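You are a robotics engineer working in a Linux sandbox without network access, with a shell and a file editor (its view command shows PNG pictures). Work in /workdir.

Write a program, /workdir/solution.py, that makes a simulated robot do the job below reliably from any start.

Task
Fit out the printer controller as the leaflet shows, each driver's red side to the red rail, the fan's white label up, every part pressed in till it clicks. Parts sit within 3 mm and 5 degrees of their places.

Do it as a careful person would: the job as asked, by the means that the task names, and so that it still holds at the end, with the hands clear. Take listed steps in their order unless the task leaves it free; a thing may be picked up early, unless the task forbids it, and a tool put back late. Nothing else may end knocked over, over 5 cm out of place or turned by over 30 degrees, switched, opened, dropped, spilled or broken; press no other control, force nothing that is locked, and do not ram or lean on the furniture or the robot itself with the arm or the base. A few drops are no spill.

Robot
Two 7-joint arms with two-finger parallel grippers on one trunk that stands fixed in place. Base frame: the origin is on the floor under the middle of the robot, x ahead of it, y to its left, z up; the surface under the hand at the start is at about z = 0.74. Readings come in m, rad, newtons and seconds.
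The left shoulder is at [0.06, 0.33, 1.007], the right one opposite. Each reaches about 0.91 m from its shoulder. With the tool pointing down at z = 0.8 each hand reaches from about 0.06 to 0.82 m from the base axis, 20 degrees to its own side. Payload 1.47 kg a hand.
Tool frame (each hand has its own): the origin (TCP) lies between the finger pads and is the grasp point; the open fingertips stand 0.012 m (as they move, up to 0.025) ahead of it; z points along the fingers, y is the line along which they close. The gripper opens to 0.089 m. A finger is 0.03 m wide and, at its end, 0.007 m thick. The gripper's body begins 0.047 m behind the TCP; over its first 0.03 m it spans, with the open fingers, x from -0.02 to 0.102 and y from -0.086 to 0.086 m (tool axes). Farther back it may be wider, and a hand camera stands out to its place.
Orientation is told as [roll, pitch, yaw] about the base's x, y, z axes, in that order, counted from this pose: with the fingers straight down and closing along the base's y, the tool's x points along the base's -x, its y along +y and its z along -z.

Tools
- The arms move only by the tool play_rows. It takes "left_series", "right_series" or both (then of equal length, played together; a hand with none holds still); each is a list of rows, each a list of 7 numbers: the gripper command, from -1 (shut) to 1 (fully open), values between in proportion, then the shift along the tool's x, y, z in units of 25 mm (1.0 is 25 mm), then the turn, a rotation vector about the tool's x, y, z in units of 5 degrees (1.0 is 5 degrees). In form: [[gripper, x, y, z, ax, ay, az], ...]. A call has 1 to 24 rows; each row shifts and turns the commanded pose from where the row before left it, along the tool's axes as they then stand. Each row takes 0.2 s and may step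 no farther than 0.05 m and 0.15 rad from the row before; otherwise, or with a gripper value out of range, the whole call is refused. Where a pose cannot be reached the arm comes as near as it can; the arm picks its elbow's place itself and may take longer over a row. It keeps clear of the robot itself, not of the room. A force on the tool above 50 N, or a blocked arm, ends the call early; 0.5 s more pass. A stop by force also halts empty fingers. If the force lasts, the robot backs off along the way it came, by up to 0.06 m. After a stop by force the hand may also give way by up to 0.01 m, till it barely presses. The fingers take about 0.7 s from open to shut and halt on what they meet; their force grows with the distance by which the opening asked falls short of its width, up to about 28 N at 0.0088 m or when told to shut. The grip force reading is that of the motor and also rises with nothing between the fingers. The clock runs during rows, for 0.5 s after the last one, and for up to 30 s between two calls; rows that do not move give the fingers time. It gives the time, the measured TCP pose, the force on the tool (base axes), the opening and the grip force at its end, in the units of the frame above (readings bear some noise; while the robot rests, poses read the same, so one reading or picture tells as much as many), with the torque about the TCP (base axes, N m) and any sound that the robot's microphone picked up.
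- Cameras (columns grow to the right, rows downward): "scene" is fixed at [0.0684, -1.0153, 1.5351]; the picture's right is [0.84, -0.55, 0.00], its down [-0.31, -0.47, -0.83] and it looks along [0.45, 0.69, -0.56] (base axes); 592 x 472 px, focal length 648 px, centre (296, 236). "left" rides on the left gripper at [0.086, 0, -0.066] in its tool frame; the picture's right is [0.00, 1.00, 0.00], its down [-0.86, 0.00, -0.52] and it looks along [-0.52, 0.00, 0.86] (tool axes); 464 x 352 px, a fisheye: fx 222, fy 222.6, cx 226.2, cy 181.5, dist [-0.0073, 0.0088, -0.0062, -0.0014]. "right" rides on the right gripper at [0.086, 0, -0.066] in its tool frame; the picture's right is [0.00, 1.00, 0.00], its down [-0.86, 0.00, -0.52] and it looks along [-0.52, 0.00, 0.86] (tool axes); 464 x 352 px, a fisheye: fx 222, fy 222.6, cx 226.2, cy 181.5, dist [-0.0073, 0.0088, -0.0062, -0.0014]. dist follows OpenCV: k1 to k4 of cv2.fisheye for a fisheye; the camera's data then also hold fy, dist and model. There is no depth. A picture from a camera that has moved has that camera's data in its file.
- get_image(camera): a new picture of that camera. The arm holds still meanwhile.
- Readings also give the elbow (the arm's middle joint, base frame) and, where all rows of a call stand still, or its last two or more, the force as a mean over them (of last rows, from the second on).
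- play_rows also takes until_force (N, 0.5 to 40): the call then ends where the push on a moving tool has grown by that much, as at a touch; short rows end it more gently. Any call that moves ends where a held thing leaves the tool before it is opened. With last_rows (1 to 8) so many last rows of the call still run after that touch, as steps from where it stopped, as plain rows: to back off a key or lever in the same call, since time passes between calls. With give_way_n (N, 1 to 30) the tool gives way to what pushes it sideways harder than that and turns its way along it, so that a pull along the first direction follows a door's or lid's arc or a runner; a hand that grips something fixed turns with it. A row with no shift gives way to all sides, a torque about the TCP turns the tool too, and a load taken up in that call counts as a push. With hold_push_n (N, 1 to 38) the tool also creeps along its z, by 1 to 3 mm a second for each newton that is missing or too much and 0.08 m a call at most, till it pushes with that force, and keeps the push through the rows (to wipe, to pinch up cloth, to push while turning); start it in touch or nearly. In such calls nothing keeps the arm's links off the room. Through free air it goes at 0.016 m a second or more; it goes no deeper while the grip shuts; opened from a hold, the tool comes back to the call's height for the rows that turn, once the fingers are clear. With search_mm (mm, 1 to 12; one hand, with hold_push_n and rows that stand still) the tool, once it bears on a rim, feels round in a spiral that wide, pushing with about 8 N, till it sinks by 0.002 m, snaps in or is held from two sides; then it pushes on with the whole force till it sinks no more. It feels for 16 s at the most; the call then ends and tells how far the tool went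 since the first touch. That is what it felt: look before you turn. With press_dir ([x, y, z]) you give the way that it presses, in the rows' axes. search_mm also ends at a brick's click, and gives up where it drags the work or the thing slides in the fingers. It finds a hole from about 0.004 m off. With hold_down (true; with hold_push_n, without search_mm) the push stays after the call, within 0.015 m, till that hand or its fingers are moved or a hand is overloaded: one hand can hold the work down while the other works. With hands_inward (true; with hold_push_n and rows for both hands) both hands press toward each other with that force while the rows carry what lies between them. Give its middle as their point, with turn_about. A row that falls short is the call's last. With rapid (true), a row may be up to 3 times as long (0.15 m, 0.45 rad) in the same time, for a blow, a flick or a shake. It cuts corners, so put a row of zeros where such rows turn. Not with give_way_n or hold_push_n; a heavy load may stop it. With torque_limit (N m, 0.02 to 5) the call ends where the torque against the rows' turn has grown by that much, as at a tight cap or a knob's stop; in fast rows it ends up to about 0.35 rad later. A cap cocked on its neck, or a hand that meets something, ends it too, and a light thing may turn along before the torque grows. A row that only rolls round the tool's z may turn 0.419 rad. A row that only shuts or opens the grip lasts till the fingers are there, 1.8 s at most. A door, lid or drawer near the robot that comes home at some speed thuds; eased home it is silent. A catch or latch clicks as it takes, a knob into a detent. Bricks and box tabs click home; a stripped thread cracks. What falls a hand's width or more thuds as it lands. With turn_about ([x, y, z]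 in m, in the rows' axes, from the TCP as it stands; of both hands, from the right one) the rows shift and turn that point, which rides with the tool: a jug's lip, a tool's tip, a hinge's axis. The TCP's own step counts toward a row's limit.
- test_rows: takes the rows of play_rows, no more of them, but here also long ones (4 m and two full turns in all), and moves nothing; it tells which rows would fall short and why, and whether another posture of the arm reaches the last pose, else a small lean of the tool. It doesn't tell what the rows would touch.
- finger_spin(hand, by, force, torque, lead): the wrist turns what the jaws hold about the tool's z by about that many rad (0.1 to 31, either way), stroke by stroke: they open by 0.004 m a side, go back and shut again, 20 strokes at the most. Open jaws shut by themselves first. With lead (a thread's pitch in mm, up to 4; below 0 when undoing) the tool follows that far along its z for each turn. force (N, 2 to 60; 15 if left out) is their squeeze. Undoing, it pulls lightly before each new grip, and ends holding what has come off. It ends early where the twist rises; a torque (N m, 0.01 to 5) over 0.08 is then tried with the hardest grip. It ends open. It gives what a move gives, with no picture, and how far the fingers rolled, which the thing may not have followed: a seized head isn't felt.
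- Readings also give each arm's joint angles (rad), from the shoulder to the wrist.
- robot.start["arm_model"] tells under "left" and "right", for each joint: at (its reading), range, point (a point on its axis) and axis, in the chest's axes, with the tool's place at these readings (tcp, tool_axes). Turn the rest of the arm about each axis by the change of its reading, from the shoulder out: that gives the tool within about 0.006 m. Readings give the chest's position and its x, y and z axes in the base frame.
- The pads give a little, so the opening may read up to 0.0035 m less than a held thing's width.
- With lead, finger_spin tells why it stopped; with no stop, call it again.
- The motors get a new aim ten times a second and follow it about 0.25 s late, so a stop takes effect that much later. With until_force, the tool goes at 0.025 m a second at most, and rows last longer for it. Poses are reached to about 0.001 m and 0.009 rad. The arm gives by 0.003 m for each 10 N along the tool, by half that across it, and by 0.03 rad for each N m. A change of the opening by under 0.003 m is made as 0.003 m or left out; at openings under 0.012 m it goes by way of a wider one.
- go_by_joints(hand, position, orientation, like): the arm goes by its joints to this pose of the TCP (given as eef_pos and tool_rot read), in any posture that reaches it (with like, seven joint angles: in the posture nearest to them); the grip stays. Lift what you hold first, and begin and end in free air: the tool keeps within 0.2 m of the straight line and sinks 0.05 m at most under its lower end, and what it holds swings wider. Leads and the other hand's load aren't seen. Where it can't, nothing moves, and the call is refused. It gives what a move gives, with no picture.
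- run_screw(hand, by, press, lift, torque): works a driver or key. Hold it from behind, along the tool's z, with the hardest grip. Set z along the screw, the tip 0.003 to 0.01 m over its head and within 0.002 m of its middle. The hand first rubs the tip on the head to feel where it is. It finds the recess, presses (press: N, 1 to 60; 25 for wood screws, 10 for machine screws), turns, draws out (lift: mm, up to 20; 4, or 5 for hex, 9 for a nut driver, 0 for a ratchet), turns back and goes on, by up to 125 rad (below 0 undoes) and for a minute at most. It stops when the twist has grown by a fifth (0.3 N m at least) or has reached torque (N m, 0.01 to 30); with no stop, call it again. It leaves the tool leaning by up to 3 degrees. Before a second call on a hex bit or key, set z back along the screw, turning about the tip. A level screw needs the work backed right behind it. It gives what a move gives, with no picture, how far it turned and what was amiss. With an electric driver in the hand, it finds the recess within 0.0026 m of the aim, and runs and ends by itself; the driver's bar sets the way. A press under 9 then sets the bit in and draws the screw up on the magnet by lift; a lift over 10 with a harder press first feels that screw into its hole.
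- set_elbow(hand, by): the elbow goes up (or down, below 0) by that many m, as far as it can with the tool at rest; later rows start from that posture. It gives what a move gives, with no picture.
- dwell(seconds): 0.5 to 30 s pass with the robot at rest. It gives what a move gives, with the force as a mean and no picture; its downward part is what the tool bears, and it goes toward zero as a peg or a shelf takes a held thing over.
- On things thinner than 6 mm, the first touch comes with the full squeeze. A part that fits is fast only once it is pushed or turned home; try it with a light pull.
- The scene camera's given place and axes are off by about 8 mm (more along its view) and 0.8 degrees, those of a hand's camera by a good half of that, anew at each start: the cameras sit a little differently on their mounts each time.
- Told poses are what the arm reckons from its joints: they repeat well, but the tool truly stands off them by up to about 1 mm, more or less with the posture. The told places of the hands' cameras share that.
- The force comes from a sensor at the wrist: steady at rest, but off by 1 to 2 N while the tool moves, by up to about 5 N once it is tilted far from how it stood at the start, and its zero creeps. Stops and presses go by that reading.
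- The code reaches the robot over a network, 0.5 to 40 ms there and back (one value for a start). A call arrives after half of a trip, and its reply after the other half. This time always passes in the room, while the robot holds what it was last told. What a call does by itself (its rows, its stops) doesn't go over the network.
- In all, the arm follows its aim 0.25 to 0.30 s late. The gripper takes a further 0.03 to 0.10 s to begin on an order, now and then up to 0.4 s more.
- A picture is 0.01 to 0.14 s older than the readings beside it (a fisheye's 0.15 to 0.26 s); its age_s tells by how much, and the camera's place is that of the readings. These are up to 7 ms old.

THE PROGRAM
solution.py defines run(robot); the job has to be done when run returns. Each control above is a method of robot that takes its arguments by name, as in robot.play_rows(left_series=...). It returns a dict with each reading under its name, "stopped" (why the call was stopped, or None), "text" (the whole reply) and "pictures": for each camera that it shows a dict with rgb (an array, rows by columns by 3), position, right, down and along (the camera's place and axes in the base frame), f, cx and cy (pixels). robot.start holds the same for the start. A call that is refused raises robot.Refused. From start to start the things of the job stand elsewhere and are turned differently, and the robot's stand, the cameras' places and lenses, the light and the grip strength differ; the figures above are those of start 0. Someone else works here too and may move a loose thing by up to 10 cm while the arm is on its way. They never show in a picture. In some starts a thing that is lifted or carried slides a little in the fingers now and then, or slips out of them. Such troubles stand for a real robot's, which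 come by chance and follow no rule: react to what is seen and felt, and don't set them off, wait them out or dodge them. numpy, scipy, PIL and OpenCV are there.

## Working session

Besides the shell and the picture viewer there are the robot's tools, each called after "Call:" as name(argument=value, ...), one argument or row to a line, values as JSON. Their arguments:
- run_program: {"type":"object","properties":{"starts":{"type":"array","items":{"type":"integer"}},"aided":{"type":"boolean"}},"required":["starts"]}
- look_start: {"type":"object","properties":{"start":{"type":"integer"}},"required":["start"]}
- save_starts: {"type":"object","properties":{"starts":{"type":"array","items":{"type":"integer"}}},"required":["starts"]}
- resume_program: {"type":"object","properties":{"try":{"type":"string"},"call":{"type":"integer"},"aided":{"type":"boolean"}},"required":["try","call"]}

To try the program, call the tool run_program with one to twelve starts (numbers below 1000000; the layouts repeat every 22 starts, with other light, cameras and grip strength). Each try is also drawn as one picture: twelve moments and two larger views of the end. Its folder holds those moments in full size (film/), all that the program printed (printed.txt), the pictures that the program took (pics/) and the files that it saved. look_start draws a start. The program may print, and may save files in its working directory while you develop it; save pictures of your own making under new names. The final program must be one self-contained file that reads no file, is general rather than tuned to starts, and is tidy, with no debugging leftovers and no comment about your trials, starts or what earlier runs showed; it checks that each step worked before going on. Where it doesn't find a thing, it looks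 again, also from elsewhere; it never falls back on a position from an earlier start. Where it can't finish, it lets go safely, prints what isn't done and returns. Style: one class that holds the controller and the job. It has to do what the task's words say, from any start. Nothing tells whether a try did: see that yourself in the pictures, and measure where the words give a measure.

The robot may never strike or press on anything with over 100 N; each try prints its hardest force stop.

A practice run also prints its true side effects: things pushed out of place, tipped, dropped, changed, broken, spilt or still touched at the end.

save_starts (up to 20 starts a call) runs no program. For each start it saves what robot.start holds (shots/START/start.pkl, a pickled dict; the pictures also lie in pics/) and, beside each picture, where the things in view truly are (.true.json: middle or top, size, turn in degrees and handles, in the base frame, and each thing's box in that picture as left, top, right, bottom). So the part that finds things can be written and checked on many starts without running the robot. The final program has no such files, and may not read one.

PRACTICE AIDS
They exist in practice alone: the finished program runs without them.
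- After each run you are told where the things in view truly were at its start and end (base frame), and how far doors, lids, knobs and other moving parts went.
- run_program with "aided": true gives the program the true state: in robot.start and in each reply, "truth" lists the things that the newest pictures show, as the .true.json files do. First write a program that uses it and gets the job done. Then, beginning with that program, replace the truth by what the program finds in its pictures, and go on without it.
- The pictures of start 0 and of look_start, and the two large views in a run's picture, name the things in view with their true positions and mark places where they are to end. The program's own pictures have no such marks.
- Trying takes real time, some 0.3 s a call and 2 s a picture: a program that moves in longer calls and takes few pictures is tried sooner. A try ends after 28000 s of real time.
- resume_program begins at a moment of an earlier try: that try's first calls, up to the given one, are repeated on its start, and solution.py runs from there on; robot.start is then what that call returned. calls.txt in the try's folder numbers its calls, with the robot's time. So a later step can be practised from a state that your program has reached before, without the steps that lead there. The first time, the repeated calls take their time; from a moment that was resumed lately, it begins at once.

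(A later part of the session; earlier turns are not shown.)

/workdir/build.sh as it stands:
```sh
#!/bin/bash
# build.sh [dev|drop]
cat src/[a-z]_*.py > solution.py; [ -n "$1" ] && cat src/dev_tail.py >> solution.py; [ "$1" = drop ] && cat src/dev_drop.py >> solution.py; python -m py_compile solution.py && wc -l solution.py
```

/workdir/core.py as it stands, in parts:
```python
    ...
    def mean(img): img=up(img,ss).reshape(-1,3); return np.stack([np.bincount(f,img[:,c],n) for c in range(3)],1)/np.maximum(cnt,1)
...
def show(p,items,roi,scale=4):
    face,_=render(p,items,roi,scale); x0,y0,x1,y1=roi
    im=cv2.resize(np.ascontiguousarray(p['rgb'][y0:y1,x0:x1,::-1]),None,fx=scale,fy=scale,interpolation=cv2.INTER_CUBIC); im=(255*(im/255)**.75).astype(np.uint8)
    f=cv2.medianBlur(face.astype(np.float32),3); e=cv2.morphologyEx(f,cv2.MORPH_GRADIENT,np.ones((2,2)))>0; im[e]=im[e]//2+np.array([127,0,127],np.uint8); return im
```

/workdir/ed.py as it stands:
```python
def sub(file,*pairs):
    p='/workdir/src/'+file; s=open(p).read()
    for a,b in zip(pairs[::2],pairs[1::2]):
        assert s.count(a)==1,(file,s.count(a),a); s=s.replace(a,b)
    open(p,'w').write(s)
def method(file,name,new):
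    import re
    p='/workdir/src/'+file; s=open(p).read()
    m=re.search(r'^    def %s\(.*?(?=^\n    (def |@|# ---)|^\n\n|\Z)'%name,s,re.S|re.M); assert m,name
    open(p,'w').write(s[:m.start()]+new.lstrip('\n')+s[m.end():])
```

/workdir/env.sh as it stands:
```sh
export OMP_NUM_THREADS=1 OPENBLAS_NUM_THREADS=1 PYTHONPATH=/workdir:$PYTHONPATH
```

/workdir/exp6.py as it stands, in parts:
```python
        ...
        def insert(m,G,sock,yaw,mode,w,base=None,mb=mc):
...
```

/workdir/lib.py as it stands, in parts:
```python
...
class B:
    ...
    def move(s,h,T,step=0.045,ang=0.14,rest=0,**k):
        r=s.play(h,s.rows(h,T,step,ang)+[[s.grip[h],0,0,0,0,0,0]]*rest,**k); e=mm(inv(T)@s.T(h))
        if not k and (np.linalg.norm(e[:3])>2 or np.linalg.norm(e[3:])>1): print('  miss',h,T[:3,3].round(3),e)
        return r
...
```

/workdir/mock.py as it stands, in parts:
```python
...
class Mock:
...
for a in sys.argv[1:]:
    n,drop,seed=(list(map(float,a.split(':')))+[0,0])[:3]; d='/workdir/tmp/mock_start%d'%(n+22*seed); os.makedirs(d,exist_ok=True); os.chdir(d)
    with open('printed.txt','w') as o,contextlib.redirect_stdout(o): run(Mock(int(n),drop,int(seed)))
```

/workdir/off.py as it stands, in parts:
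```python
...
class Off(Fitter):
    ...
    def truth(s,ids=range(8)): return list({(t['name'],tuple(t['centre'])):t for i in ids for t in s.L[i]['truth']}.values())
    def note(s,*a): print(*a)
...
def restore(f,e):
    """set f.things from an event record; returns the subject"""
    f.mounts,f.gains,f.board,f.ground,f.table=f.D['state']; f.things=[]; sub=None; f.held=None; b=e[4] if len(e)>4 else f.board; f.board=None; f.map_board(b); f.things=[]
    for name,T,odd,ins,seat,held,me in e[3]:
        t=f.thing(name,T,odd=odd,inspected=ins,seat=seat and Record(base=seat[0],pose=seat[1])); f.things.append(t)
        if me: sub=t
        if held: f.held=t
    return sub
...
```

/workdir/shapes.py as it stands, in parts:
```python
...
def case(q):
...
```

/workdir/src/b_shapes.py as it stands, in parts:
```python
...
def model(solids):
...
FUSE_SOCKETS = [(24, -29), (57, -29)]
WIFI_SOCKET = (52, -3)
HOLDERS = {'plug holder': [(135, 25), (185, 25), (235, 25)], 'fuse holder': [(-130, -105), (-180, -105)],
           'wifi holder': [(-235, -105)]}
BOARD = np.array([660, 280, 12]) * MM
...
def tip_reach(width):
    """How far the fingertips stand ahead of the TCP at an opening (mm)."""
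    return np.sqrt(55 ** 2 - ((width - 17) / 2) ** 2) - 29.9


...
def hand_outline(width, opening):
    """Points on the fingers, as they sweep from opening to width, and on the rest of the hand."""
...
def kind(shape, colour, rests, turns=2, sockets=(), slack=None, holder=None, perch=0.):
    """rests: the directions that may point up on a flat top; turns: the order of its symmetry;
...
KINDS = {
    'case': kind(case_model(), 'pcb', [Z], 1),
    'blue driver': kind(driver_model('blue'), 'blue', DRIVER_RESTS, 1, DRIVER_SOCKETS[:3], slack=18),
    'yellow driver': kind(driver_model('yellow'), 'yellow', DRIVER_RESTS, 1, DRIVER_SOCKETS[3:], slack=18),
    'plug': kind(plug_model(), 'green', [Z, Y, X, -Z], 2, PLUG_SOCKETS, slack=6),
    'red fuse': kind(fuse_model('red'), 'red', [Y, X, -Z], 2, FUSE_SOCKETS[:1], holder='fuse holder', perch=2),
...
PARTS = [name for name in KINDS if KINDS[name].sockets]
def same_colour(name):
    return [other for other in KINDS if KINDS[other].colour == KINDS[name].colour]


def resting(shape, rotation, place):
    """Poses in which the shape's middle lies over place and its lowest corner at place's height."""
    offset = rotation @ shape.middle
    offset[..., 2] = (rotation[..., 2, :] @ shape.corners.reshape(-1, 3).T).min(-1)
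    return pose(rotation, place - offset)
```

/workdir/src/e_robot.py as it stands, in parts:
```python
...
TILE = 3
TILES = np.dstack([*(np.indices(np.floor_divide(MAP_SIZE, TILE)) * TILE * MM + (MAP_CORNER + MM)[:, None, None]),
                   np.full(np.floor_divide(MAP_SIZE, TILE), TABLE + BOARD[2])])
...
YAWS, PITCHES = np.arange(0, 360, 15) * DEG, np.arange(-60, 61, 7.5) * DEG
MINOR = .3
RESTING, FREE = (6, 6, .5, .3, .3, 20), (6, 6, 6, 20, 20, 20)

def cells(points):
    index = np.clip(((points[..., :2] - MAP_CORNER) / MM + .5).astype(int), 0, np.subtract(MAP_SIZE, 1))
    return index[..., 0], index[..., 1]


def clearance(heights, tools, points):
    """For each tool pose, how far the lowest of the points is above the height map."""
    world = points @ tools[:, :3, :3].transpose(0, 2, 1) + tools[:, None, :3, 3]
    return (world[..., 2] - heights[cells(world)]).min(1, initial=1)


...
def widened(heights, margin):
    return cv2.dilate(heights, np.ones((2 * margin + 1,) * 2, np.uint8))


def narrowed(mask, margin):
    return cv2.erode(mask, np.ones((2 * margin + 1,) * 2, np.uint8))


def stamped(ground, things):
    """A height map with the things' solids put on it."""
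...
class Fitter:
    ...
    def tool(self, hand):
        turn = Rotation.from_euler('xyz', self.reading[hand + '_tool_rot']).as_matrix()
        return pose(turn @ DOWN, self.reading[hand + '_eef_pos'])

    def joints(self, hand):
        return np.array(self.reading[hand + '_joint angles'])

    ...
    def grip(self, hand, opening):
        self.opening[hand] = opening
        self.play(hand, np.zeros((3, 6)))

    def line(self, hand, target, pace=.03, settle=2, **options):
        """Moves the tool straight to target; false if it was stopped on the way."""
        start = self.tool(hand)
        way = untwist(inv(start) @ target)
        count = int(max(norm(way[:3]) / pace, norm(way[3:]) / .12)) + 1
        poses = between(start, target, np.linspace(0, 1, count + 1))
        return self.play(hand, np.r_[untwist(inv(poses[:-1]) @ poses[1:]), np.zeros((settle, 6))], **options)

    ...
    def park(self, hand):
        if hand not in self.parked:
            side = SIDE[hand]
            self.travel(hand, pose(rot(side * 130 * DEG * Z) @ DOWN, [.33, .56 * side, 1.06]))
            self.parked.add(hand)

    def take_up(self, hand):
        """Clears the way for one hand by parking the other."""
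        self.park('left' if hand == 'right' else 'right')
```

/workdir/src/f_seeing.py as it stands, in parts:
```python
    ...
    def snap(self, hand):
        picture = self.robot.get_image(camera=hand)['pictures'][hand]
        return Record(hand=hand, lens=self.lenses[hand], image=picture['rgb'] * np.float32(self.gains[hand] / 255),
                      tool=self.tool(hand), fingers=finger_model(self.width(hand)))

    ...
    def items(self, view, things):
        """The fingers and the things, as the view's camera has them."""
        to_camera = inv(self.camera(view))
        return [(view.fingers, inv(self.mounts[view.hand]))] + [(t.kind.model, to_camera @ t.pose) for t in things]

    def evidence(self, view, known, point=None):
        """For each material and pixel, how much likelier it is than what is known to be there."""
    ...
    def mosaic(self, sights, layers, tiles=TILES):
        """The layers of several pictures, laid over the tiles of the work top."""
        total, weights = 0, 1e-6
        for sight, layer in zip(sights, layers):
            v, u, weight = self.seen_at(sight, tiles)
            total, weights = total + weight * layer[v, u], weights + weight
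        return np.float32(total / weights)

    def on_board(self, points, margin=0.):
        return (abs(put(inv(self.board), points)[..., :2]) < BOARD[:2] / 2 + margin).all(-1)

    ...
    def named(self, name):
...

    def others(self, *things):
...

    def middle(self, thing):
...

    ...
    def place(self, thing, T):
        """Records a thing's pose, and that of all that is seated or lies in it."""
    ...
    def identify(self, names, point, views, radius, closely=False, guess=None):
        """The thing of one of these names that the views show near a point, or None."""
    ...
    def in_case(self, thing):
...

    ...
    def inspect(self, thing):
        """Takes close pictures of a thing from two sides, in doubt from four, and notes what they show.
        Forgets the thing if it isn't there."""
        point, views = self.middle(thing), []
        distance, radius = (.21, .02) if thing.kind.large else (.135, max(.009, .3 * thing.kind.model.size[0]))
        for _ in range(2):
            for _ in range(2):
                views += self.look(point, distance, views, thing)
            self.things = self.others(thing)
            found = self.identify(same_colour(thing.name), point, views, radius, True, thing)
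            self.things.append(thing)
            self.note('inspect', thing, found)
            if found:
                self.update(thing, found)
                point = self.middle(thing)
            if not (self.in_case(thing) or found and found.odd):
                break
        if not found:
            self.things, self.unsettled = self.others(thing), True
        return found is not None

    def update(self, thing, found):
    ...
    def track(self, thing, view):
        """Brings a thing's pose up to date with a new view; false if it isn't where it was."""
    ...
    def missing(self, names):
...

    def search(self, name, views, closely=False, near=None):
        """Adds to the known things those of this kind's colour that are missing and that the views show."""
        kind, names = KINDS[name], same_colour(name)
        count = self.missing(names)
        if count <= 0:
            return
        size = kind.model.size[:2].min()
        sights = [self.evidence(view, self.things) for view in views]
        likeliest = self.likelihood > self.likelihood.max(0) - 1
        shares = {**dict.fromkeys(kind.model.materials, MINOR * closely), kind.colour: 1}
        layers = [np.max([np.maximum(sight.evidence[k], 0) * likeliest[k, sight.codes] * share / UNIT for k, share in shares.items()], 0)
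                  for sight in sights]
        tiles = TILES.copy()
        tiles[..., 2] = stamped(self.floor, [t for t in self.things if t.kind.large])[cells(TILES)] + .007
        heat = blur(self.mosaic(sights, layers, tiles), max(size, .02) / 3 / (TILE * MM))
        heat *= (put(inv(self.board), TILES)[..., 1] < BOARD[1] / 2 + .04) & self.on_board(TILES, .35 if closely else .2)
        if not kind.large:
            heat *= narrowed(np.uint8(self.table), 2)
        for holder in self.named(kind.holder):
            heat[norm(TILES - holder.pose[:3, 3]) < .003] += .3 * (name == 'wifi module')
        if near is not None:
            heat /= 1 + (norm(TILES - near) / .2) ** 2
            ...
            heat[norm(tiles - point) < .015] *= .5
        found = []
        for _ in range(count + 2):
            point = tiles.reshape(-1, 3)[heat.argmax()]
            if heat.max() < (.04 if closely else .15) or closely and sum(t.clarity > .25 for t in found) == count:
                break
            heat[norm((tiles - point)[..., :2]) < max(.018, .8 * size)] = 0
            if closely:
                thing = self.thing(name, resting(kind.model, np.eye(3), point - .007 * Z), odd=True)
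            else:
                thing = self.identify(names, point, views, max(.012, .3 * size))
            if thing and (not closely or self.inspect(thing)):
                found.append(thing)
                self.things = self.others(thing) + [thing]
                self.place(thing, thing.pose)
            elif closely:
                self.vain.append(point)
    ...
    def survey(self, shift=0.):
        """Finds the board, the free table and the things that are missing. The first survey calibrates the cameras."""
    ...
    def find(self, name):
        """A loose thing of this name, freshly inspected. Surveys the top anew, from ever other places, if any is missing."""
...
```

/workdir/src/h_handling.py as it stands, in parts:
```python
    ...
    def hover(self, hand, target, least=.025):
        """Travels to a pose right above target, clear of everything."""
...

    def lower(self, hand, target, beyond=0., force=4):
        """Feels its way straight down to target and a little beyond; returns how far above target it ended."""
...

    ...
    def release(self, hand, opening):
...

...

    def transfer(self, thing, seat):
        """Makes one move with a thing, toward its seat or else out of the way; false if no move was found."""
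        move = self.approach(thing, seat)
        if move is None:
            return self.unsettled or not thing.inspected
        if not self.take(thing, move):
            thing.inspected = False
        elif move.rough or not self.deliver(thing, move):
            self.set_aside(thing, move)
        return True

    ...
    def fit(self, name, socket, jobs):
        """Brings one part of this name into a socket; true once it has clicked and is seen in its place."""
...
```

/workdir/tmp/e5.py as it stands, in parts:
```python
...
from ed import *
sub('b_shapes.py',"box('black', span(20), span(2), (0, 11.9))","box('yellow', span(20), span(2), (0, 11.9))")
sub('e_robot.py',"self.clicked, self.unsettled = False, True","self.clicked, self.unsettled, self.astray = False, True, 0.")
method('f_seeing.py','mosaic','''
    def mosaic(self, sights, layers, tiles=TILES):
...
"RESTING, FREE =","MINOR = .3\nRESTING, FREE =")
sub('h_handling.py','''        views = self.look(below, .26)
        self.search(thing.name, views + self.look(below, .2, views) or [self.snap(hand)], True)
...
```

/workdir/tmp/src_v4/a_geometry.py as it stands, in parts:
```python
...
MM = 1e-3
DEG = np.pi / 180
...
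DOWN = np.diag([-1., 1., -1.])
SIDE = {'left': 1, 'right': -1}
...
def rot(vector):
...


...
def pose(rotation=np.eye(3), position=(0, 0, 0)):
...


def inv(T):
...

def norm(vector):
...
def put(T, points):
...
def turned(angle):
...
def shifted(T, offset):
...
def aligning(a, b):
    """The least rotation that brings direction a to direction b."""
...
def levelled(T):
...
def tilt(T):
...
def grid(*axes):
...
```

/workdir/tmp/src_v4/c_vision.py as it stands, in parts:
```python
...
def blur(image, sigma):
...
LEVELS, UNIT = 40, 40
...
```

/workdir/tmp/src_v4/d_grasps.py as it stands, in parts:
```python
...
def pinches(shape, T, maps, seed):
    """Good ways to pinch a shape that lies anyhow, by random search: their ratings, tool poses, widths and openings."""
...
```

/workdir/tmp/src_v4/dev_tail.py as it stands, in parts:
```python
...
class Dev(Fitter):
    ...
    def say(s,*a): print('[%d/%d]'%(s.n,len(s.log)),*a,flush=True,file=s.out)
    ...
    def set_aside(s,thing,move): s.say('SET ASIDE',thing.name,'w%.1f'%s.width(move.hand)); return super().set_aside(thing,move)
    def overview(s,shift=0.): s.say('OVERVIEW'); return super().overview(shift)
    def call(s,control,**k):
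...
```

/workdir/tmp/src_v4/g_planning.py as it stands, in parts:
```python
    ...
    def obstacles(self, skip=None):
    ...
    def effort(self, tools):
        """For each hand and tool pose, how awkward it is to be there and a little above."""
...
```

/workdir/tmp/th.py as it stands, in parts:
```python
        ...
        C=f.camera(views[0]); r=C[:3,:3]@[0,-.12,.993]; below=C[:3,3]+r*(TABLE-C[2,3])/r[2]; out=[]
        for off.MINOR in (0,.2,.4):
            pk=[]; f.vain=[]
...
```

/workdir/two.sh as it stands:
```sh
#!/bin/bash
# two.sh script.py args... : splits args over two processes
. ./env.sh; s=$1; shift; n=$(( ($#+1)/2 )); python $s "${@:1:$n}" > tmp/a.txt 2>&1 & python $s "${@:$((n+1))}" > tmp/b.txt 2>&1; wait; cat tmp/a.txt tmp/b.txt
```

```bash
cd /workdir; . ./env.sh; python - <<'E'
from ed import *
sub('f_seeing.py',"MINOR * closely",".25 * closely","        tiles = TILES.copy()\n","        tiles, lift = TILES.copy(), .6 * kind.model.size.min()\n","[cells(TILES)] + .007","[cells(TILES)] + lift","point - .007 * Z","point - lift * Z")
sub('e_robot.py',"MINOR = .3\n","")
E
sed -i 's/for off.MINOR in (0,.2,.4)/for _ in (0,)/' tmp/th.py
timeout 570 ./two.sh tmp/th.py 021_start22{1,4,5,7,8,9} 021_start23{2,3,5,6,9} 021_start240 > tmp/th.txt;  awk '{k=$0; sub(/.*z[0-9]+ /,"",k); split(k,b," "); if(b[1]>13||b[1]=="")print}' tmp/th.txt; cat tmp/tst.py; cat ts.py
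```

```text
221 215 lid           d 52 z789  29  62  66
224 149 wifi module   d226 z764 204 264  36
224 187 lid           d 44 z796  28  59 113
224 230 fan           d 25 z820  15  19  34
225 169 lid           d 31 z796  16  71 102
225 180 lid           d 52 z790  29  59  72
225 190 fan           d 18 z820  18  25  16
227 230 lid           d 22 z789  26  66  97
227 244 lid           d  8 z772  14  73  77
228 221 lid           d 25 z776  15  72 101
229 191 lid           d 23 z788  15  72 100
229 203 fan           d187 z762  16  17 512
229 209 fan           d304 z760 292 301 288
232 172 lid           d 14 z792  25  62 110
233 133 lid           d 20 z798  28  59  80
233 144 lid           d 17 z789  24  63  73
235 171 lid           d 11 z791  22  65 103
235 181 fan           d261 z762 191 320 431
236 226 lid           d 83 z794  37  51  69
236 237 lid           d 34 z792  20  70  98
239 186 wifi module   d 60 z766  98   7 121
240 198 lid           d 51 z799  24  69  92
240 209 lid           d 41 z790  21  69  71
from off import *
ims=[]
for n,pic,run in ((221,136,21),(221,190,21),(227,146,21),(236,163,21),(239,106,21),(240,117,21),(240,170,21),(163,185,19),(165,272,19),(168,168,19)):
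    f=Off('runs/0%d_start%d/log.pkl'%(run,n)); e=[e for e in f.D['ev'] if e[0]=='plan' and e[2]>=pic][0]; t=restore(f,e); c=f.named('case')[0]
    H=f.heights(t); P=np.dstack([*np.meshgrid(np.arange(-100,100,.5),np.arange(70,-70,-.5))]); P=np.dstack([P,np.zeros(P.shape[:2])])*MM
    W=put(c.pose,P); h=(H[cells(W)]-c.pose[2,3])/MM; im=np.dstack([np.clip(90+h*7,0,255)]*3).astype(np.uint8)
    m=stamped(np.zeros_like(H),[t])[cells(W)]>0; im[m]=im[m]//2+np.array([0,0,127],np.uint8)
    L=inv(c.pose)@t.pose; cv2.putText(im,'%d %s t%d z%.0f'%(n,t.name,tilt(t.pose)/DEG,put(L,t.kind.model.middle)[2]*1e3),(2,12),0,.45,(0,255,255)); ims.append(im)
tile(ims,3,'tmp/show.png')
from off import *
KEY={'case':'case','lid':'controller lid','wifi module':'wifi','fan':'fan','plug':'plug'}
for n in map(int,sys.argv[1:]):
    f=Off(n); t0=time.time(); f.survey(); tr=[t for t in f.truth() if 'size' in t]; b=[t for t in tr if 'board' in t['name']][0]
    print(n,'%.0fs'%(time.time()-t0),'board',(f.board[:2,3]-b['centre'][:2])*1e3,round(np.arctan2(f.board[1,0],f.board[0,0])/DEG-b['yaw'],1),f.gains['left'],f.gains['right'])
    o=[]; bad=[]
    for t in f.things[6:]:
        key=KEY.get(t.name,t.name.split()[-1])
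        k=min([k for k in tr if key in k['name']],key=lambda k:norm(k['centre']-f.middle(t))); e=norm(k['centre']-f.middle(t))*1e3
        if e>8 or abs(k['tilt']-tilt(t.pose)/DEG)>8: bad.append('%s %.0f/%.1f t%d vs t%d at %s'%(t.name,e,t.sureness,k['tilt'],tilt(t.pose)/DEG,(put(inv(f.board),f.middle(t))*1e3).round()))
        else: o.append('%s %.0f/%.1f'%(t.name[:6],e,t.sureness))
    names=[t.name for t in f.things]; miss=[k for k in KINDS if 'holder' not in k and names.count(k)<max(1,len(KINDS[k].sockets))]
    print('  ',', '.join(o)); print('   MISSING',miss) if miss else 0
    for x in bad: print('   !!',x)
    sys.stdout.flush()
    pickle.dump((f.mounts,f.gains,f.board,[(t.name,t.pose) for t in f.things],f.ground,f.table),open('tmp/sv%d.pkl'%n,'wb'))
    H=cv2.applyColorMap(np.uint8(np.clip((f.heights()[::-3,::-3]-.73)/.08,0,1)*255),cv2.COLORMAP_JET)
    tile([f.draw(v,f.things) for v in f.V]+[H],3,'tmp/sv%d.png'%n)
```

```bash
cd /workdir; . ./env.sh; cat > tmp/ts5.py <<'E'
import sys; sys.path.insert(0,'/workdir')
from off import *
KEY={'case':'case','lid':'controller lid','wifi module':'wifi','fan':'fan','plug':'plug'}
for a in sys.argv[1:]:
    f=Off('runs/%s/log.pkl'%a); f.note=lambda *a:None; pk=[]; f.inspect=lambda t: pk.append((t.name,f.middle(t))) and False
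    f.survey(); tr=[t for t in f.truth() if 'size' in t]; bad=[]
    near=lambda name,p:min([k for k in tr if KEY.get(name,name.split()[-1]) in k['name']],key=lambda k:norm(k['centre']-p))
    for t in f.things[6:]:
        k=near(t.name,f.middle(t)); e=norm(k['centre']-f.middle(t))*1e3
        if e>7: bad.append('%s e%.0f'%(t.name,e))
    miss=[k for k in KINDS if 'holder' not in k and f.missing([k])>0]
    b=[k for k in tr if 'board' in k['name']][0]
    print(a[-3:],'board y%.0f'%(b['centre'][1]*1e3),'BAD',bad,'MISS',[(m,[round(norm((near(m,p)['centre']-p)[:2])*1e3) for n,p in pk if n==m]) for m in miss],flush=True)
E
timeout 570 ./two.sh tmp/ts5.py $(ls runs | grep '^02[01]_')
```

```text
203 board y-40 BAD [] MISS []
205 board y-40 BAD ['yellow driver e177'] MISS []
207 board y10 BAD [] MISS []
209 board y60 BAD [] MISS []
211 board y10 BAD [] MISS []
213 board y-40 BAD [] MISS []
214 board y-150 BAD [] MISS [('wifi module', [2, 554, 739])]
215 board y-45 BAD [] MISS []
216 board y-140 BAD [] MISS []
217 board y-90 BAD [] MISS []
218 board y16 BAD [] MISS []
219 board y-41 BAD [] MISS []
221 board y17 BAD ['red fuse e105'] MISS []
224 board y10 BAD [] MISS []
225 board y-40 BAD [] MISS []
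227 board y-40 BAD [] MISS []
228 board y-40 BAD [] MISS []
229 board y10 BAD [] MISS []
232 board y10 BAD [] MISS []
233 board y10 BAD [] MISS []
235 board y-40 BAD [] MISS []
236 board y-150 BAD [] MISS []
239 board y-90 BAD [] MISS []
240 board y16 BAD [] MISS []
```

```bash
cd /workdir; . ./env.sh; for r in 020_start205 021_start221; do head -22 runs/$r/log.txt | cut -c1-100 | grep -i 'yellow\|fuse\|survey\|inspect'; done; cat > tmp/ts6.py <<'E'
import sys; sys.path.insert(0,'/workdir')
from off import *
for a in sys.argv[1:]:
    f=Off('runs/%s/log.pkl'%a); f.note=lambda *a:None; f.inspect=lambda t: False
    f.survey()
    for t in f.things[6:]:
        if 'yellow' in t.name or 'fuse' in t.name and 'holder' not in t.name: print(t.name,f.middle(t)*1e3,t.sureness,t.score)
    print([(k['name'],k['centre']) for k in f.truth() if 'size' in k and ('fuse' in k['name'] or 'driver' in k['name'])])
E
./two.sh tmp/ts6.py 020_start205 021_start221
```

```text
[36/8] survey 
     blue fuse@[506 244 754] t89 s1.6 TRUE[-1.6  0.8 -0.6] t90 
     yellow driver@[ 646 -326  760] t102 s1.0 TRUE[ 2.7  1.4 -0.3] t103 
     yellow driver@[461 -58 751] t179 s0.4 TRUE[ 3.2  1.1 -1.9] t145 
     red fuse@[424 111 742] t89 s1.7 TRUE[-0.4  0.8 -0.6] t90 
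[42/10] inspect case@[549 -39 759] t0 s2.1 TRUE[-0.4  1.2 -3.2] t0 | 0:t0:c30
[49/12] inspect blue driver@[ 599 -361  759] t102 s1.8 TRUE[ 0.5 -0.4 -0.7] t103 | o0:t102:c46 -22:t
[36/8] survey 
     blue fuse@[590 158 754] t89 s1.1 TRUE[-0.4  0.6 -0.6] t90 
     yellow driver@[529  50 748] t102 s1.4 TRUE[-0.9 -0.2 -0.3] t103 
     yellow driver@[ 811 -239  760] t102 s1.2 TRUE[-1.1  0.8 -0.3] t103 
     red fuse@[612 331 754] t90 s0.6 TRUE[-1.   0.6 -0.6] t90 
[42/10] inspect case@[652  19 763] t0 s1.8 TRUE[-0.8  1.2  1. ] t0 | 0:t0:c30
[49/12] inspect blue driver@[516 -57 748] t102 s2.3 TRUE[-0.9  0.6 -0. ] t103 | 0:t102:c48 o-12:t103
blue fuse [506.43 243.83 754.41] 1.6364669121007156 503.4569072660505
yellow driver [ 645.77 -325.59  759.67] 0.9962892803971571 464.81818871938685
yellow driver [ 553.05 -532.    751.14] 0.30265327008247994 149.8353701767783
red fuse [423.55 110.82 742.4 ] 1.6803792301529672 561.6973093363521
[('driver module', [0.658, -0.368, 0.76]), ('driver module', [0.411, -0.069, 0.748]), ('driver module', [0.599, -0.361, 0.76]), ('driver module', [0.458, -0.059, 0.753]), ('driver module', [0.643, -0.327, 0.76]), ('flat fuse', [0.424, 0.11, 0.743]), ('flat fuse', [0.508, 0.243, 0.755])]
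blue fuse [589.57 157.58 754.41] 1.1050392218965677 369.08120163092633
yellow driver [529.07  49.75 747.73] 1.3533996112147966 650.7243416271983
yellow driver [ 810.88 -239.17  759.71] 1.1472757410907388 574.9397328124916
red fuse [706.79 295.44 786.98] 0.6115598098337689 203.19486976381697
[('driver module', [0.822, -0.199, 0.76]), ('driver module', [0.517, -0.058, 0.748]), ('driver module', [0.713, -0.284, 0.76]), ('driver module', [0.53, 0.05, 0.748]), ('driver module', [0.812, -0.24, 0.76]), ('flat fuse', [0.613, 0.33, 0.755]), ('flat fuse', [0.59, 0.157, 0.755])]
```

```bash
cd /workdir; . ./env.sh; python - <<'E'
from ed import *
method('f_seeing.py','search','''
    def heat(self, kind, views, tiles, closely):
        """For each tile, how much the views show there of a kind's colour, or faintly of its other ones."""
        sights = [self.evidence(view, self.things) for view in views]
        likeliest = self.likelihood > self.likelihood.max(0) - 1
        shares = {**dict.fromkeys(kind.model.materials, .25 * closely), kind.colour: 1}
        layers = [np.max([np.maximum(sight.evidence[k], 0) * likeliest[k, sight.codes] * share / UNIT for k, share in shares.items()], 0)
                  for sight in sights]
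        heat = blur(self.mosaic(sights, layers, tiles), max(kind.model.size[:2].min(), .02) / 3 / (TILE * MM))
        heat *= (put(inv(self.board), TILES)[..., 1] < BOARD[1] / 2 + .04) & self.on_board(TILES, .35 if closely else .2)
        if not kind.large:
            heat *= narrowed(np.uint8(self.table), 2)
        for holder in self.named('wifi holder') if kind.holder == 'wifi holder' else ():
            heat[norm(TILES - holder.pose[:3, 3]) < .003] += .3
        return heat

    def promise(self, points):
        """Less than 1 for places that have been inspected in vain."""
        return .4 ** sum(norm((points - point)[..., :2]) < .015 for point in self.vain)

    def search(self, name, views, closely=False, near=None):
        """Adds to the known things those of this kind's colour that are missing and that the views show."""
        kind, names = KINDS[name], same_colour(name)
        count = self.missing(names)
        if count <= 0:
            return
        tiles, size, lift = TILES.copy(), kind.model.size[:2].min(), .6 * kind.model.size.min()
        if closely:
            tiles[..., 2] = stamped(self.floor, [t for t in self.things if t.kind.large])[cells(TILES)] + lift
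        heat, found = self.heat(kind, views, tiles, closely) * self.promise(tiles), []
        if near is not None:
            heat /= 1 + (norm(tiles - near) / .2) ** 2
        for _ in range(count + 2):
            point = tiles.reshape(-1, 3)[heat.argmax()]
            if heat.max() < (.04 if closely else .15) or closely and sum(t.clarity > .25 for t in found) == count:
                break
            heat[norm((tiles - point)[..., :2]) < max(.018, .8 * size)] = 0
            if closely:
                thing = self.thing(name, resting(kind.model, np.eye(3), point - lift * Z), odd=True)
            else:
                thing = self.identify(names, point, views, max(.012, .3 * size))
            if thing and (not closely or self.inspect(thing)):
                found.append(thing)
                self.things = self.others(thing) + [thing]
                self.place(thing, thing.pose)
        self.things = self.others(*sorted(found, key=lambda t: -t.score * t.clarity * self.promise(self.middle(t)))[count:])
''')
sub('f_seeing.py','''            self.things, self.unsettled = self.others(thing), True
''','''            self.things, self.unsettled = self.others(thing), True
            self.vain.append(point)
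''')
E
timeout 570 ./two.sh tmp/ts5.py $(ls runs | grep '^02[01]_') | grep -v 'BAD \[\] MISS \[\]'
```

```text
214 board y-150 BAD [] MISS [('wifi module', [2, 554, 739])]
```

```bash
cd /workdir; . ./env.sh; cat tmp/tsw.py; cat > tmp/tsw2.py <<'E'
import sys; sys.path.insert(0,'/workdir')
from off import *
for a in sys.argv[1:]:
    n,pic=map(int,a.split(':'))
    f=Off('runs/021_start%d/log.pkl'%n); e=[e for e in f.D['ev'] if e[0]=='plan' and e[2]>=pic][0]; t=restore(f,e); c=f.named('case')[0]
    L=inv(c.pose)@t.pose; print(n,t.name,'lies at',put(L,t.kind.model.middle)*1e3,'yaw',np.arctan2(L[1,0],L[0,0])/DEG)
    ob=f.obstacles(t)
    for x,y in ((11,-4),(14,-7),(17,-6)):
        o=[]
        for yaw in (0,30,60,90,120,150,180,270):
            T=resting(t.kind.model,c.pose[:3,:3]@rot(yaw*DEG*Z)@aligning(Y,Z),put(c.pose,[x*MM,y*MM,0]))
            r,tools,w,op=pinches(t.kind.model,T,(ob.bare,ob.tight),0); o.append('%d:%.1f'%(yaw,r.max()))
        print(n,x,y,*o,flush=True)
E
timeout 570 ./two.sh tmp/tsw2.py 221:136 236:163
```

```text
from off import *
f=Off('runs/021_start236/log.pkl'); e=[e for e in f.D['ev'] if e[0]=='plan' and e[2]>=163][0]; t=restore(f,e); c=f.named("case")[0]; print(tilt(c.pose)/DEG); f.place(c,levelled(c.pose)); o=f.obstacles(t)
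for name in sys.argv[1:]:
  K=KINDS[name]
  for yaw in (0,90,30):
    print(name,yaw)
    for y in (0,-4,-8):
        row=[]
        for x in (-10,8,14,20,26):
            T=c.pose@resting(K.model,rot(yaw*DEG*Z)@aligning(Y,Z),np.array([x,y,0])*MM)
            if clearance(o.bare,T[None],K.skin)[0]<-.001: row.append('   --      '); continue
            r=pinches(K.model,T,(o.bare,o.tight),0); i=r[0].argmax(); a=Rotation.from_matrix(c.pose[:3,:3].T@r[1][i][:3,:3]@DOWN).as_euler('ZYX')/DEG
            row.append('%4.1f %s(%d,%d)'%(r[0][i],'G' if f.room(K,T,o,STEEPEST) else '.',a[0]%180,abs(a[1])))
        print('  y%3d'%y,*['%-16s'%k for k in row],flush=True)
221 blue fuse lies at [ 4.4  -5.53  2.81] yaw 94.01984196796447
221 11 -4 0:2.0 30:1.5 60:1.5 90:1.4 120:0.5 150:1.9 180:2.1 270:1.4
221 14 -7 0:2.2 30:-2.8 60:0.2 90:1.1 120:1.2 150:1.7 180:2.3 270:1.3
221 17 -6 0:1.9 30:-2.8 60:-0.2 90:1.5 120:-2.8 150:-0.2 180:2.1 270:1.6
236 wifi module lies at [23.7  -7.83  2.67] yaw -153.47434841730293
236 11 -4 0:2.3 30:-2.9 60:-2.9 90:0.9 120:-2.9 150:0.6 180:2.6 270:0.9
236 14 -7 0:2.1 30:-2.9 60:-2.9 90:-0.5 120:-2.9 150:-2.9 180:2.7 270:0.1
236 17 -6 0:-1.4 30:-2.9 60:-2.9 90:-2.1 120:-2.9 150:-2.9 180:-1.8 270:-2.5
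```

```bash
cd /workdir; . ./env.sh; python - <<'E'
from ed import *
sub('b_shapes.py',"WIFI_SOCKET = (52, -3)\n","WIFI_SOCKET = (52, -3)\nCLEARING = np.array([12, -5, 0]) * MM\n")
s=open('src/g_planning.py').read()
s=s.rstrip('\n')+'''

    def stroke(self, thing, case):
        """For a part that lies flat in the case: the hand and the poses in which the shut fingers, pressed on it,
        slide it to the clearing there and square it up as far as they can. None if there is nothing to gain."""
        middle, skin, local = self.middle(thing), put(thing.pose, thing.kind.skin), inv(case.pose) @ thing.pose
        way, top = (put(case.pose, CLEARING) - middle) * [1, 1, 0], skin[:, 2].max()
        askew = (np.arctan2(local[1, 0], local[0, 0]) + np.pi / 2) % np.pi - np.pi / 2
        if top > case.pose[2, 3] + .008:
            return None
        yaws, offsets = grid(YAWS, (-.008, 0, .008)).T
        turns = rot(np.outer(yaws, Z)) @ DOWN
        tools = pose(turns, skin[skin[:, 2] > top - MM].mean(0) + offsets[:, None] * turns[..., 0] + tip_reach(0) * MM * Z)
        obstacles, (fingers, body), steps, options = self.obstacles(thing), hand_outline(0, 0), np.linspace(0, 1, 6), []
        for shift, turn in itertools.product((way, way / 2, 0 * way), askew * np.array([1, .6, .3, 0])):
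            gain = norm(shift) / .003 + abs(turn) / (10 * DEG)
            paths = (shifted(turned(-turn * steps), middle + np.outer(steps, shift)) @ pose(position=-middle))[:, None] @ tools
            tight, roomy, coarse = (np.min([clearance(heights, poses, points) for poses in paths], 0) > 0 for heights, points in
                                    ((obstacles.tight, fingers), (widened(obstacles.tight, 1), fingers), (obstacles.roomy, body)))
            for i in np.flatnonzero(tight & coarse & (gain > 1)):
                options.append((100 * abs(offsets[i]) + 2 * ~roomy[i] - gain, paths[[0, -1], i]))
        options = sorted(options, key=lambda option: option[0])[:40]
        strokes = [(cost + effort.max(), hand, ends) for cost, ends in options for hand, effort in zip(SIDE, self.effort(ends))]
        cost, *stroke = min(strokes, key=lambda stroke: stroke[0], default=[np.inf])
        return stroke if np.isfinite(cost) else None

'''
open('src/g_planning.py','w').write(s)
sub('h_handling.py','''    def transfer(self, thing, seat):
        """Makes one move with a thing, toward its seat or else out of the way; false if no move was found."""
''','''    def rake(self, thing):
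        """Slides a part that lies flat in the case to where the fingers have room; false if that isn't to be done."""
        (case,) = self.named('case')
        stroke = self.stroke(thing, case)
        if not stroke:
            return False
        hand, (start, end) = stroke[0], inv(case.pose) @ stroke[1]
        self.take_up(hand)
        self.grip(hand, 0)
        if self.hover(hand, case.pose @ start) and self.track(case, self.snap(hand)):
            if self.lower(hand, case.pose @ start, .003, 3) < .002:
                self.line(hand, self.tool(hand) @ inv(start) @ end, .002, hold_push_n=4)
                self.note('drag', hand, case.pose @ end)
                thing.pose = case.pose @ end @ inv(case.pose @ start) @ thing.pose
            self.release(hand, 0)
        thing.inspected, case.inspected, thing.failures = False, False, []
        return True

    def transfer(self, thing, seat):
        """Makes one move with a thing, toward its seat or else out of the way; false if no move was found."""
        if thing.failures and self.in_case(thing) and self.rake(thing):
            return True
''')
E
cat > tmp/trk.py <<'E'
import sys; sys.path.insert(0,'/workdir')
from off import *
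for n,pic,run in ((221,136,21),(227,146,21),(236,163,21),(239,106,21),(240,117,21),(240,170,21),(163,185,19),(165,272,19),(168,168,19)):
    f=Off('runs/0%d_start%d/log.pkl'%(run,n)); e=[e for e in f.D['ev'] if e[0]=='plan' and e[2]>=pic][0]; t=restore(f,e); c=f.named('case')[0]
    d=lambda T,p=0*X:'%s yaw %.0f'%((put(inv(c.pose)@T,p)*1e3).round(1),np.arctan2(*(inv(c.pose)@T)[1::-1,0])/DEG)
    t0=time.time(); s=f.stroke(t,c); print(n,t.name,d(t.pose,t.kind.model.middle),'->',s and (s[0],d(s[1][0]),d(s[1][1]),'PART',d(s[1][1]@inv(s[1][0])@t.pose,t.kind.model.middle)),'%.1fs'%(time.time()-t0))
E
python tmp/trk.py
```

```text
221 blue fuse [ 4.4 -5.5  2.8] yaw 94 -> ('left', '[ 7.6 -5.3 29.6] yaw 166', '[14.8 -3.5 29.6] yaw -169', 'PART', '[12.  -5.   2.8] yaw 120') 0.4s
227 blue fuse [-1.5 -6.9  3.7] yaw -1 -> None 0.2s
236 wifi module [23.7 -7.8  2.7] yaw -153 -> ('right', '[16.5 -6.4 29.7] yaw 165', '[ 4.9 -3.6 29.8] yaw 165', 'PART', '[12.  -5.   2.8] yaw -153') 0.4s
239 red fuse [25.2 -0.   2.7] yaw -179 -> ('right', '[25.  -4.8 29.5] yaw 90', '[18.3 -7.3 29.5] yaw 89', 'PART', '[18.6 -2.5  2.7] yaw -180') 0.3s
240 blue fuse [-2.6  0.7  3.8] yaw 14 -> ('left', '[-2.  -2.4 30.6] yaw 167', '[12.4 -8.2 30.7] yaw 163', 'PART', '[12.  -5.   3.8] yaw 10') 0.6s
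240 wifi module [-234.4  -46.6    5. ] yaw 0 -> None 0.0s
163 wifi module [17.1 -4.1  2.6] yaw -48 -> ('right', '[17.6 -3.7 29.5] yaw 157', '[14.6 -4.  29.5] yaw -155', 'PART', '[14.6 -4.5  2.6] yaw -0') 0.6s
165 blue fuse [63.6 64.5 -8.6] yaw 179 -> None 0.2s
168 blue fuse [-13.2  -1.3   3.1] yaw 168 -> ('left', '[-12.7   1.8  29.9] yaw -173', '[12.2 -1.8 30. ] yaw -166', 'PART', '[12.  -5.   3.2] yaw 175') 0.6s
```

```bash
cd /workdir; . ./env.sh; cat > tmp/trk2.py <<'E'
import sys; sys.path.insert(0,'/workdir')
from off import *
f=Off('runs/021_start227/log.pkl'); 
for e in [e for e in f.D['ev'] if e[0]=='plan' and 146<=e[2]<190][::3]:
    t=restore(f,e); c=f.named('case')[0]; sk=put(inv(c.pose)@t.pose,t.kind.skin)*1e3; print(t.name,sk.min(0),sk.max(0),sk[sk[:,2]>sk[:,2].max()-1].mean(0),tilt(t.pose)/DEG,f.stroke(t,c) is not None)
E
python tmp/trk2.py
```

```text
blue fuse [-11.15 -16.57   1.25] [7.97 2.65 6.11] [ -1.6  -10.08   6.08] 89.99826730227049 False
blue fuse [-25.67 -15.94   1.46] [-5.58  4.59  6.33] [-15.62  -8.69   6.3 ] 89.99770308168465 False
blue fuse [-26.69 -18.86   1.16] [-5.5   3.25  6.1 ] [-16.08 -10.62   6.03] 89.97832353314656 False
blue fuse [-25.93 -16.86   0.44] [-5.15  4.63  5.32] [-15.55  -9.01   5.28] 89.7043477535871 False
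blue fuse [-25.4  -16.47   1.21] [-4.47  5.25  6.11] [-14.93  -8.48   6.06] 89.99339798788206 False
blue fuse [-21.84 -16.01   0.47] [-1.62  4.7   5.36] [-11.72  -8.65   5.32] 89.88596326707724 False
```

```bash
cd /workdir; . ./env.sh; python - <<'E'
from ed import *
sub('g_planning.py','''        yaws, offsets = grid(YAWS, (-.008, 0, .008)).T
        turns = rot(np.outer(yaws, Z)) @ DOWN
        tools = pose(turns, skin[skin[:, 2] > top - MM].mean(0) + offsets[:, None] * turns[..., 0] + tip_reach(0) * MM * Z)
''','''        yaws, offsets = np.split(grid(YAWS, (-.008, 0, .008), (-.004, 0, .004), [0]), [1], 1)
        turns = levelled(case.pose)[:3, :3] @ rot(yaws * Z) @ DOWN
        tools = pose(turns, skin[skin[:, 2] > top - MM].mean(0) + (turns @ offsets[..., None])[..., 0] + tip_reach(0) * MM * Z)
''',"100 * abs(offsets[i])","norm(offsets[i] * [100, 300, 0])")
E
python tmp/trk.py; python tmp/trk2.py
```

```text
221 blue fuse [ 4.4 -5.5  2.8] yaw 94 -> ('left', '[ 7.6 -5.3 29.6] yaw 165', '[14.8 -3.5 29.6] yaw -169', 'PART', '[12.  -5.   2.8] yaw 120') 1.0s
227 blue fuse [-1.5 -6.9  3.7] yaw -1 -> None 0.6s
236 wifi module [23.7 -7.8  2.7] yaw -153 -> ('right', '[16.3 -4.5 29.7] yaw -180', '[ 5.2 -0.6 29.9] yaw 172', 'PART', '[12.  -5.   2.8] yaw -161') 1.0s
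239 red fuse [25.2 -0.   2.7] yaw -179 -> ('right', '[18.3 -2.7 29.5] yaw -165', '[11.7 -5.  29.5] yaw -166', 'PART', '[18.6 -2.5  2.7] yaw -180') 1.0s
240 blue fuse [-2.6  0.7  3.8] yaw 14 -> ('left', '[ 5.7 -0.3 30.6] yaw -165', '[19.8 -8.1 30.7] yaw -179', 'PART', '[12.  -5.   3.8] yaw -0') 0.9s
240 wifi module [-234.4  -46.6    5. ] yaw 0 -> None 0.0s
163 wifi module [17.1 -4.1  2.6] yaw -48 -> ('right', '[17.6 -3.7 29.5] yaw 165', '[12.2 -4.5 29.5] yaw -166', 'PART', '[12.  -5.   2.6] yaw -19') 0.9s
165 blue fuse [63.6 64.5 -8.6] yaw 179 -> None 0.6s
168 blue fuse [-13.2  -1.3   3.1] yaw 168 -> ('left', '[-12.7   1.8  29.9] yaw -180', '[11.9 -1.7 30. ] yaw -168', 'PART', '[12.  -5.   3.2] yaw -180') 1.0s
blue fuse [-11.15 -16.57   1.25] [7.97 2.65 6.11] [ -1.6  -10.08   6.08] 89.99826730227049 False
blue fuse [-25.67 -15.94   1.46] [-5.58  4.59  6.33] [-15.62  -8.69   6.3 ] 89.99770308168465 True
blue fuse [-26.69 -18.86   1.16] [-5.5   3.25  6.1 ] [-16.08 -10.62   6.03] 89.97832353314656 True
blue fuse [-25.93 -16.86   0.44] [-5.15  4.63  5.32] [-15.55  -9.01   5.28] 89.7043477535871 True
blue fuse [-25.4  -16.47   1.21] [-4.47  5.25  6.11] [-14.93  -8.48   6.06] 89.99339798788206 True
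blue fuse [-21.84 -16.01   0.47] [-1.62  4.7   5.36] [-11.72  -8.65   5.32] 89.88596326707724 True
```

```bash
cd /workdir; . ./env.sh; python - <<'E'
from ed import *
sub('g_planning.py',"(-.004, 0, .004), [0])","np.linspace(-.006, .006, 5), [0])")
E
python tmp/trk.py | cut -c1-170
cat > src/dev_drop.py <<'E'
class GiveUp(Exception): pass
Plain=Dev
class Dev(Plain):
    def run(s):
        s.rng=np.random.default_rng(int(abs(s.joints('left')).sum()*1e5)+int(s.robot.start['pictures']['left']['rgb'].sum()))
        jobs=[(name,socket) for name in PARTS for socket in KINDS[name].sockets]
        P={'blue driver':0,'yellow driver':0,'plug':0,'red fuse':1,'blue fuse':1,'wifi module':1,'lid':0,'fan':3}; failed=[]
        for i,job in enumerate(jobs):
            if 'lid' in failed: break
            s.quota=int(P[job[0]])+int(s.rng.random()<P[job[0]]%1); s.count=0; s.job=job[0]
            try: ok=s.fit(*job,jobs[i:])
            except GiveUp: ok=False
            if ok: s.note('fitted',*job)
            else:
                s.say('GAVE UP',*job); failed.append(job[0])
                for t in s.named(job[0]): t.seat=Record(base='case',pose=inv(s.named('case')[0].pose)@t.pose)
        for hand in SIDE: s.park(hand)
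        print('Not fitted: '+str(failed) if failed else 'All parts are fitted.')
    def transfer(s,thing,seat):
        s.count+=1
        if s.count>18: raise GiveUp
        return super().transfer(thing,seat)
    def deliver(s,thing,move):
        if not(move.seat and s.quota): return super().deliver(thing,move)
        s.quota-=1; hand=move.hand; big=thing.name in('lid','fan')
        aim=put(move.base.pose,np.r_[s.rng.uniform(-1,1,2)*([.02,.02] if s.quota==2 else [.07,.045]),0] if big else [s.rng.uniform(-.012,.028),s.rng.uniform(-.008,0),0])
        step=rot(s.rng.uniform(0,6.3)*Z)@X*s.rng.uniform(0,.015 if big else .004)
        target=move.end@move.grasp; target=shifted(target,(aim-target[:3,3])*[1,1,0]-2*step+Z*s.rng.uniform(.025,.05))
        if s.hover(hand,target,0):
            d=list(s.tool(hand)[:3,:3].T@step/.025)+[0,0,0]; g=min(1,(move.width+14)/44.5-1)
            s.call('play_rows',**{hand+'_series':[[-1]+d]+[[g]+d]*4}); s.grip(hand,0)
            s.say('DRILL',thing.name,put(inv(move.base.pose),aim)*1e3)
        return False
E
python - <<'E'
import sys; sys.path.insert(0,'/workdir')
from ed import *
sub('dev_tail.py',"    def overview(s,shift=0.)","""    def rake(s,t):
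        c=s.named('case')[0]; L=inv(c.pose)@t.pose; ok=super().rake(t); M=inv(c.pose)@t.pose
        if ok: s.say('RAKED',t.name,*['%s y%.0f'%(put(K,t.kind.model.middle)*1e3,np.arctan2(K[1,0],K[0,0])/DEG) for K in(L,M)])
        return ok
    def overview(s,shift=0.)""")
E
rm -rf tmp/mock_start*; ./build.sh drop; (timeout 1500 ./two.sh mock.py 0 7:.12 > tmp/mock.out 2>&1 &) ; sleep 560; python rep.py m; cat tmp/mock_start*/trace.txt; cat tmp/mock.out
```

```text
221 blue fuse [ 4.4 -5.5  2.8] yaw 94 -> ('left', '[ 8.4 -2.5 29.6] yaw 165', '[14.2 -0.5 29.6] yaw -169', 'PART', '[12.  -5.   2.8] yaw 120') 1.4s
227 blue fuse [-1.5 -6.9  3.7] yaw -1 -> ('right', '[-1.7 -4.1 30.5] yaw -180', '[11.8 -2.1 30.6] yaw -179', 'PART', '[12.  -5.   3.7] yaw 0') 1.3s
236 wifi module [23.7 -7.8  2.7] yaw -153 -> ('right', '[15.  -4.8 29.7] yaw -165', '[ 4.5  0.4 29.9] yaw 179', 'PART', '[12.  -5.   2.8] yaw -169') 1.4s
239 red fuse [25.2 -0.   2.7] yaw -179 -> ('right', '[17.   0.2 29.5] yaw -180', '[ 3.8 -4.5 29.5] yaw 179', 'PART', '[12.  -5.   2.6] yaw -180') 1.4s
240 blue fuse [-2.6  0.7  3.8] yaw 14 -> ('left', '[-2.   0.6 30.6] yaw 180', '[12.6 -5.3 30.7] yaw 166', 'PART', '[12.  -5.   3.8] yaw -0') 1.4s
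240 wifi module [-234.4  -46.6    5. ] yaw 0 -> None 0.0s
163 wifi module [17.1 -4.1  2.6] yaw -48 -> ('right', '[17.6 -3.7 29.5] yaw 165', '[12.2 -4.5 29.5] yaw -166', 'PART', '[12.  -5.   2.6] yaw -19') 1.3s
165 blue fuse [63.6 64.5 -8.6] yaw 179 -> None 1.0s
168 blue fuse [-13.2  -1.3   3.1] yaw 168 -> ('left', '[-12.7   1.8  29.9] yaw -180', '[11.9 -1.7 30. ] yaw -168', 'PART', '[12.  -5.   3.2] yaw -180') 1.4s
1927 solution.py
Still running in the background as job /tmp/bash_jobs.1000/78d6e773b0af (pid 14805).
```

```bash
cd /workdir; . ./env.sh; tail -n +11 /tmp/bash_jobs.1000/78d6e773b0af/stdout | cut -c1-250; pgrep -f mock.py; grep -h 'FITTED\|RAKED\|GAVE\|DROPPED' tmp/mock_start0/log.txt | cut -c1-100 | tail -20
```

```text
mock_start0 L0 fitted 13 grips:37 drill:6 aside:6 over:2 case:1 | calls 1208 pics 156 cpu 284 clock 0.0 MB 342 real 285 | 
mock_start7 L7 fitted 13 grips:42 drill:6 drop:4 aside:10 over:1 tfail:4 stop:4 | calls 1259 pics 168 cpu 322 clock 0.0 MB 347 real 323 | 
[167/29] FITTED blue driver (-52, 25)
[234/37] FITTED blue driver (-26, 25)
[321/47] FITTED blue driver (0, 25)
[387/55] FITTED yellow driver (26, 25)
[454/63] FITTED yellow driver (52, 25)
[547/74] FITTED plug (-60, -27)
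[603/81] FITTED plug (-33, -27)
[684/90] FITTED plug (-6, -27)
[830/109] FITTED red fuse (24, -29)
[946/125] FITTED blue fuse (57, -29)
[1041/138] FITTED wifi module (52, -3)
[1074/143] FITTED lid (0, 0)
[1205/156] FITTED fan (0, 0)
```

```bash
cd /workdir; . ./env.sh; cat > tmp/trk3.py <<'E'
import sys; sys.path.insert(0,'/workdir'); sys.argv=sys.argv[:1]
exec(open('/workdir/mock.py').read())
os.chdir('/workdir/tmp'); m=Mock(7,0,0); c=[t for t in m.things if t.name=='case'][0]; t=[t for t in m.things if t.name=='red fuse'][0]
t.pose=c.pose@resting(t.kind.model,rot(.7*Z)@aligning(Y,Z),np.array([.02,-.003,0]))
f=Dev(m); f.survey(); t=f.find('red fuse'); f.find('case'); print(f.rake(t)); f.out.flush(); print(open('log.txt').read()[-900:])
E
python tmp/trk3.py
```

```text
missing []
True
fuse@[546 -60 765] t89 s2.3 TRUE[-0.  -0.   0.1] t90 | 0:t89:c82 -44:t89:c80 o-102:t91:c81 o-108:t86:c79 o-387:t90:
[47/11]   track case@[549 -40 762] t0 s2.3 TRUE[-0.  0.  0.] t0 moved [ 0.1  0.1 -0.1] [-0.1  0.2  0. ] s2.5 a15918 c0.82
[51/12]   track case@[549 -40 762] t0 s2.3 TRUE[ 0.  -0.1  0.1] t0 moved [ 0.1 -0.  -0. ] [-0.1  0.1 -0. ] s2.5 a14972 c0.81
[51/12] inspect red fuse@[546 -60 765] t89 s2.3 TRUE[-0.  -0.1  0.1] t90 | 0:t89:c84 -4:t89:c84 o-76:t89:c84 o-79:t90:c84 o-90:t89:c83 
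[57/14] inspect case@[549 -40 762] t0 s2.5 TRUE[-0.  -0.   0.1] t0 | 0:t0:c30
[61/15]   track case@[549 -40 762] t0 s2.5 TRUE[-0. -0. -0.] t0 moved [-0.  -0.  -0.1] [-0.  -0.1  0. ] s2.6 a15499 c0.86
[64/15]   lower [-0. -0. -3.] [ 0. -0. -0.] F [ 0.   0.  -0.1]  w0.0
[65/15]   drag [-0. -0. -3.] [ 0. -0.  0.] F [ 0.   0.  -0.1]  w0.0
[68/15] RAKED red fuse [20.  -2.9  2.4] y40 [12.  -5.   2.4] y0
```

```bash
cd /workdir; cp -r src tmp/src_v5; wc -l solution.py
```

```text
1927 solution.py
```

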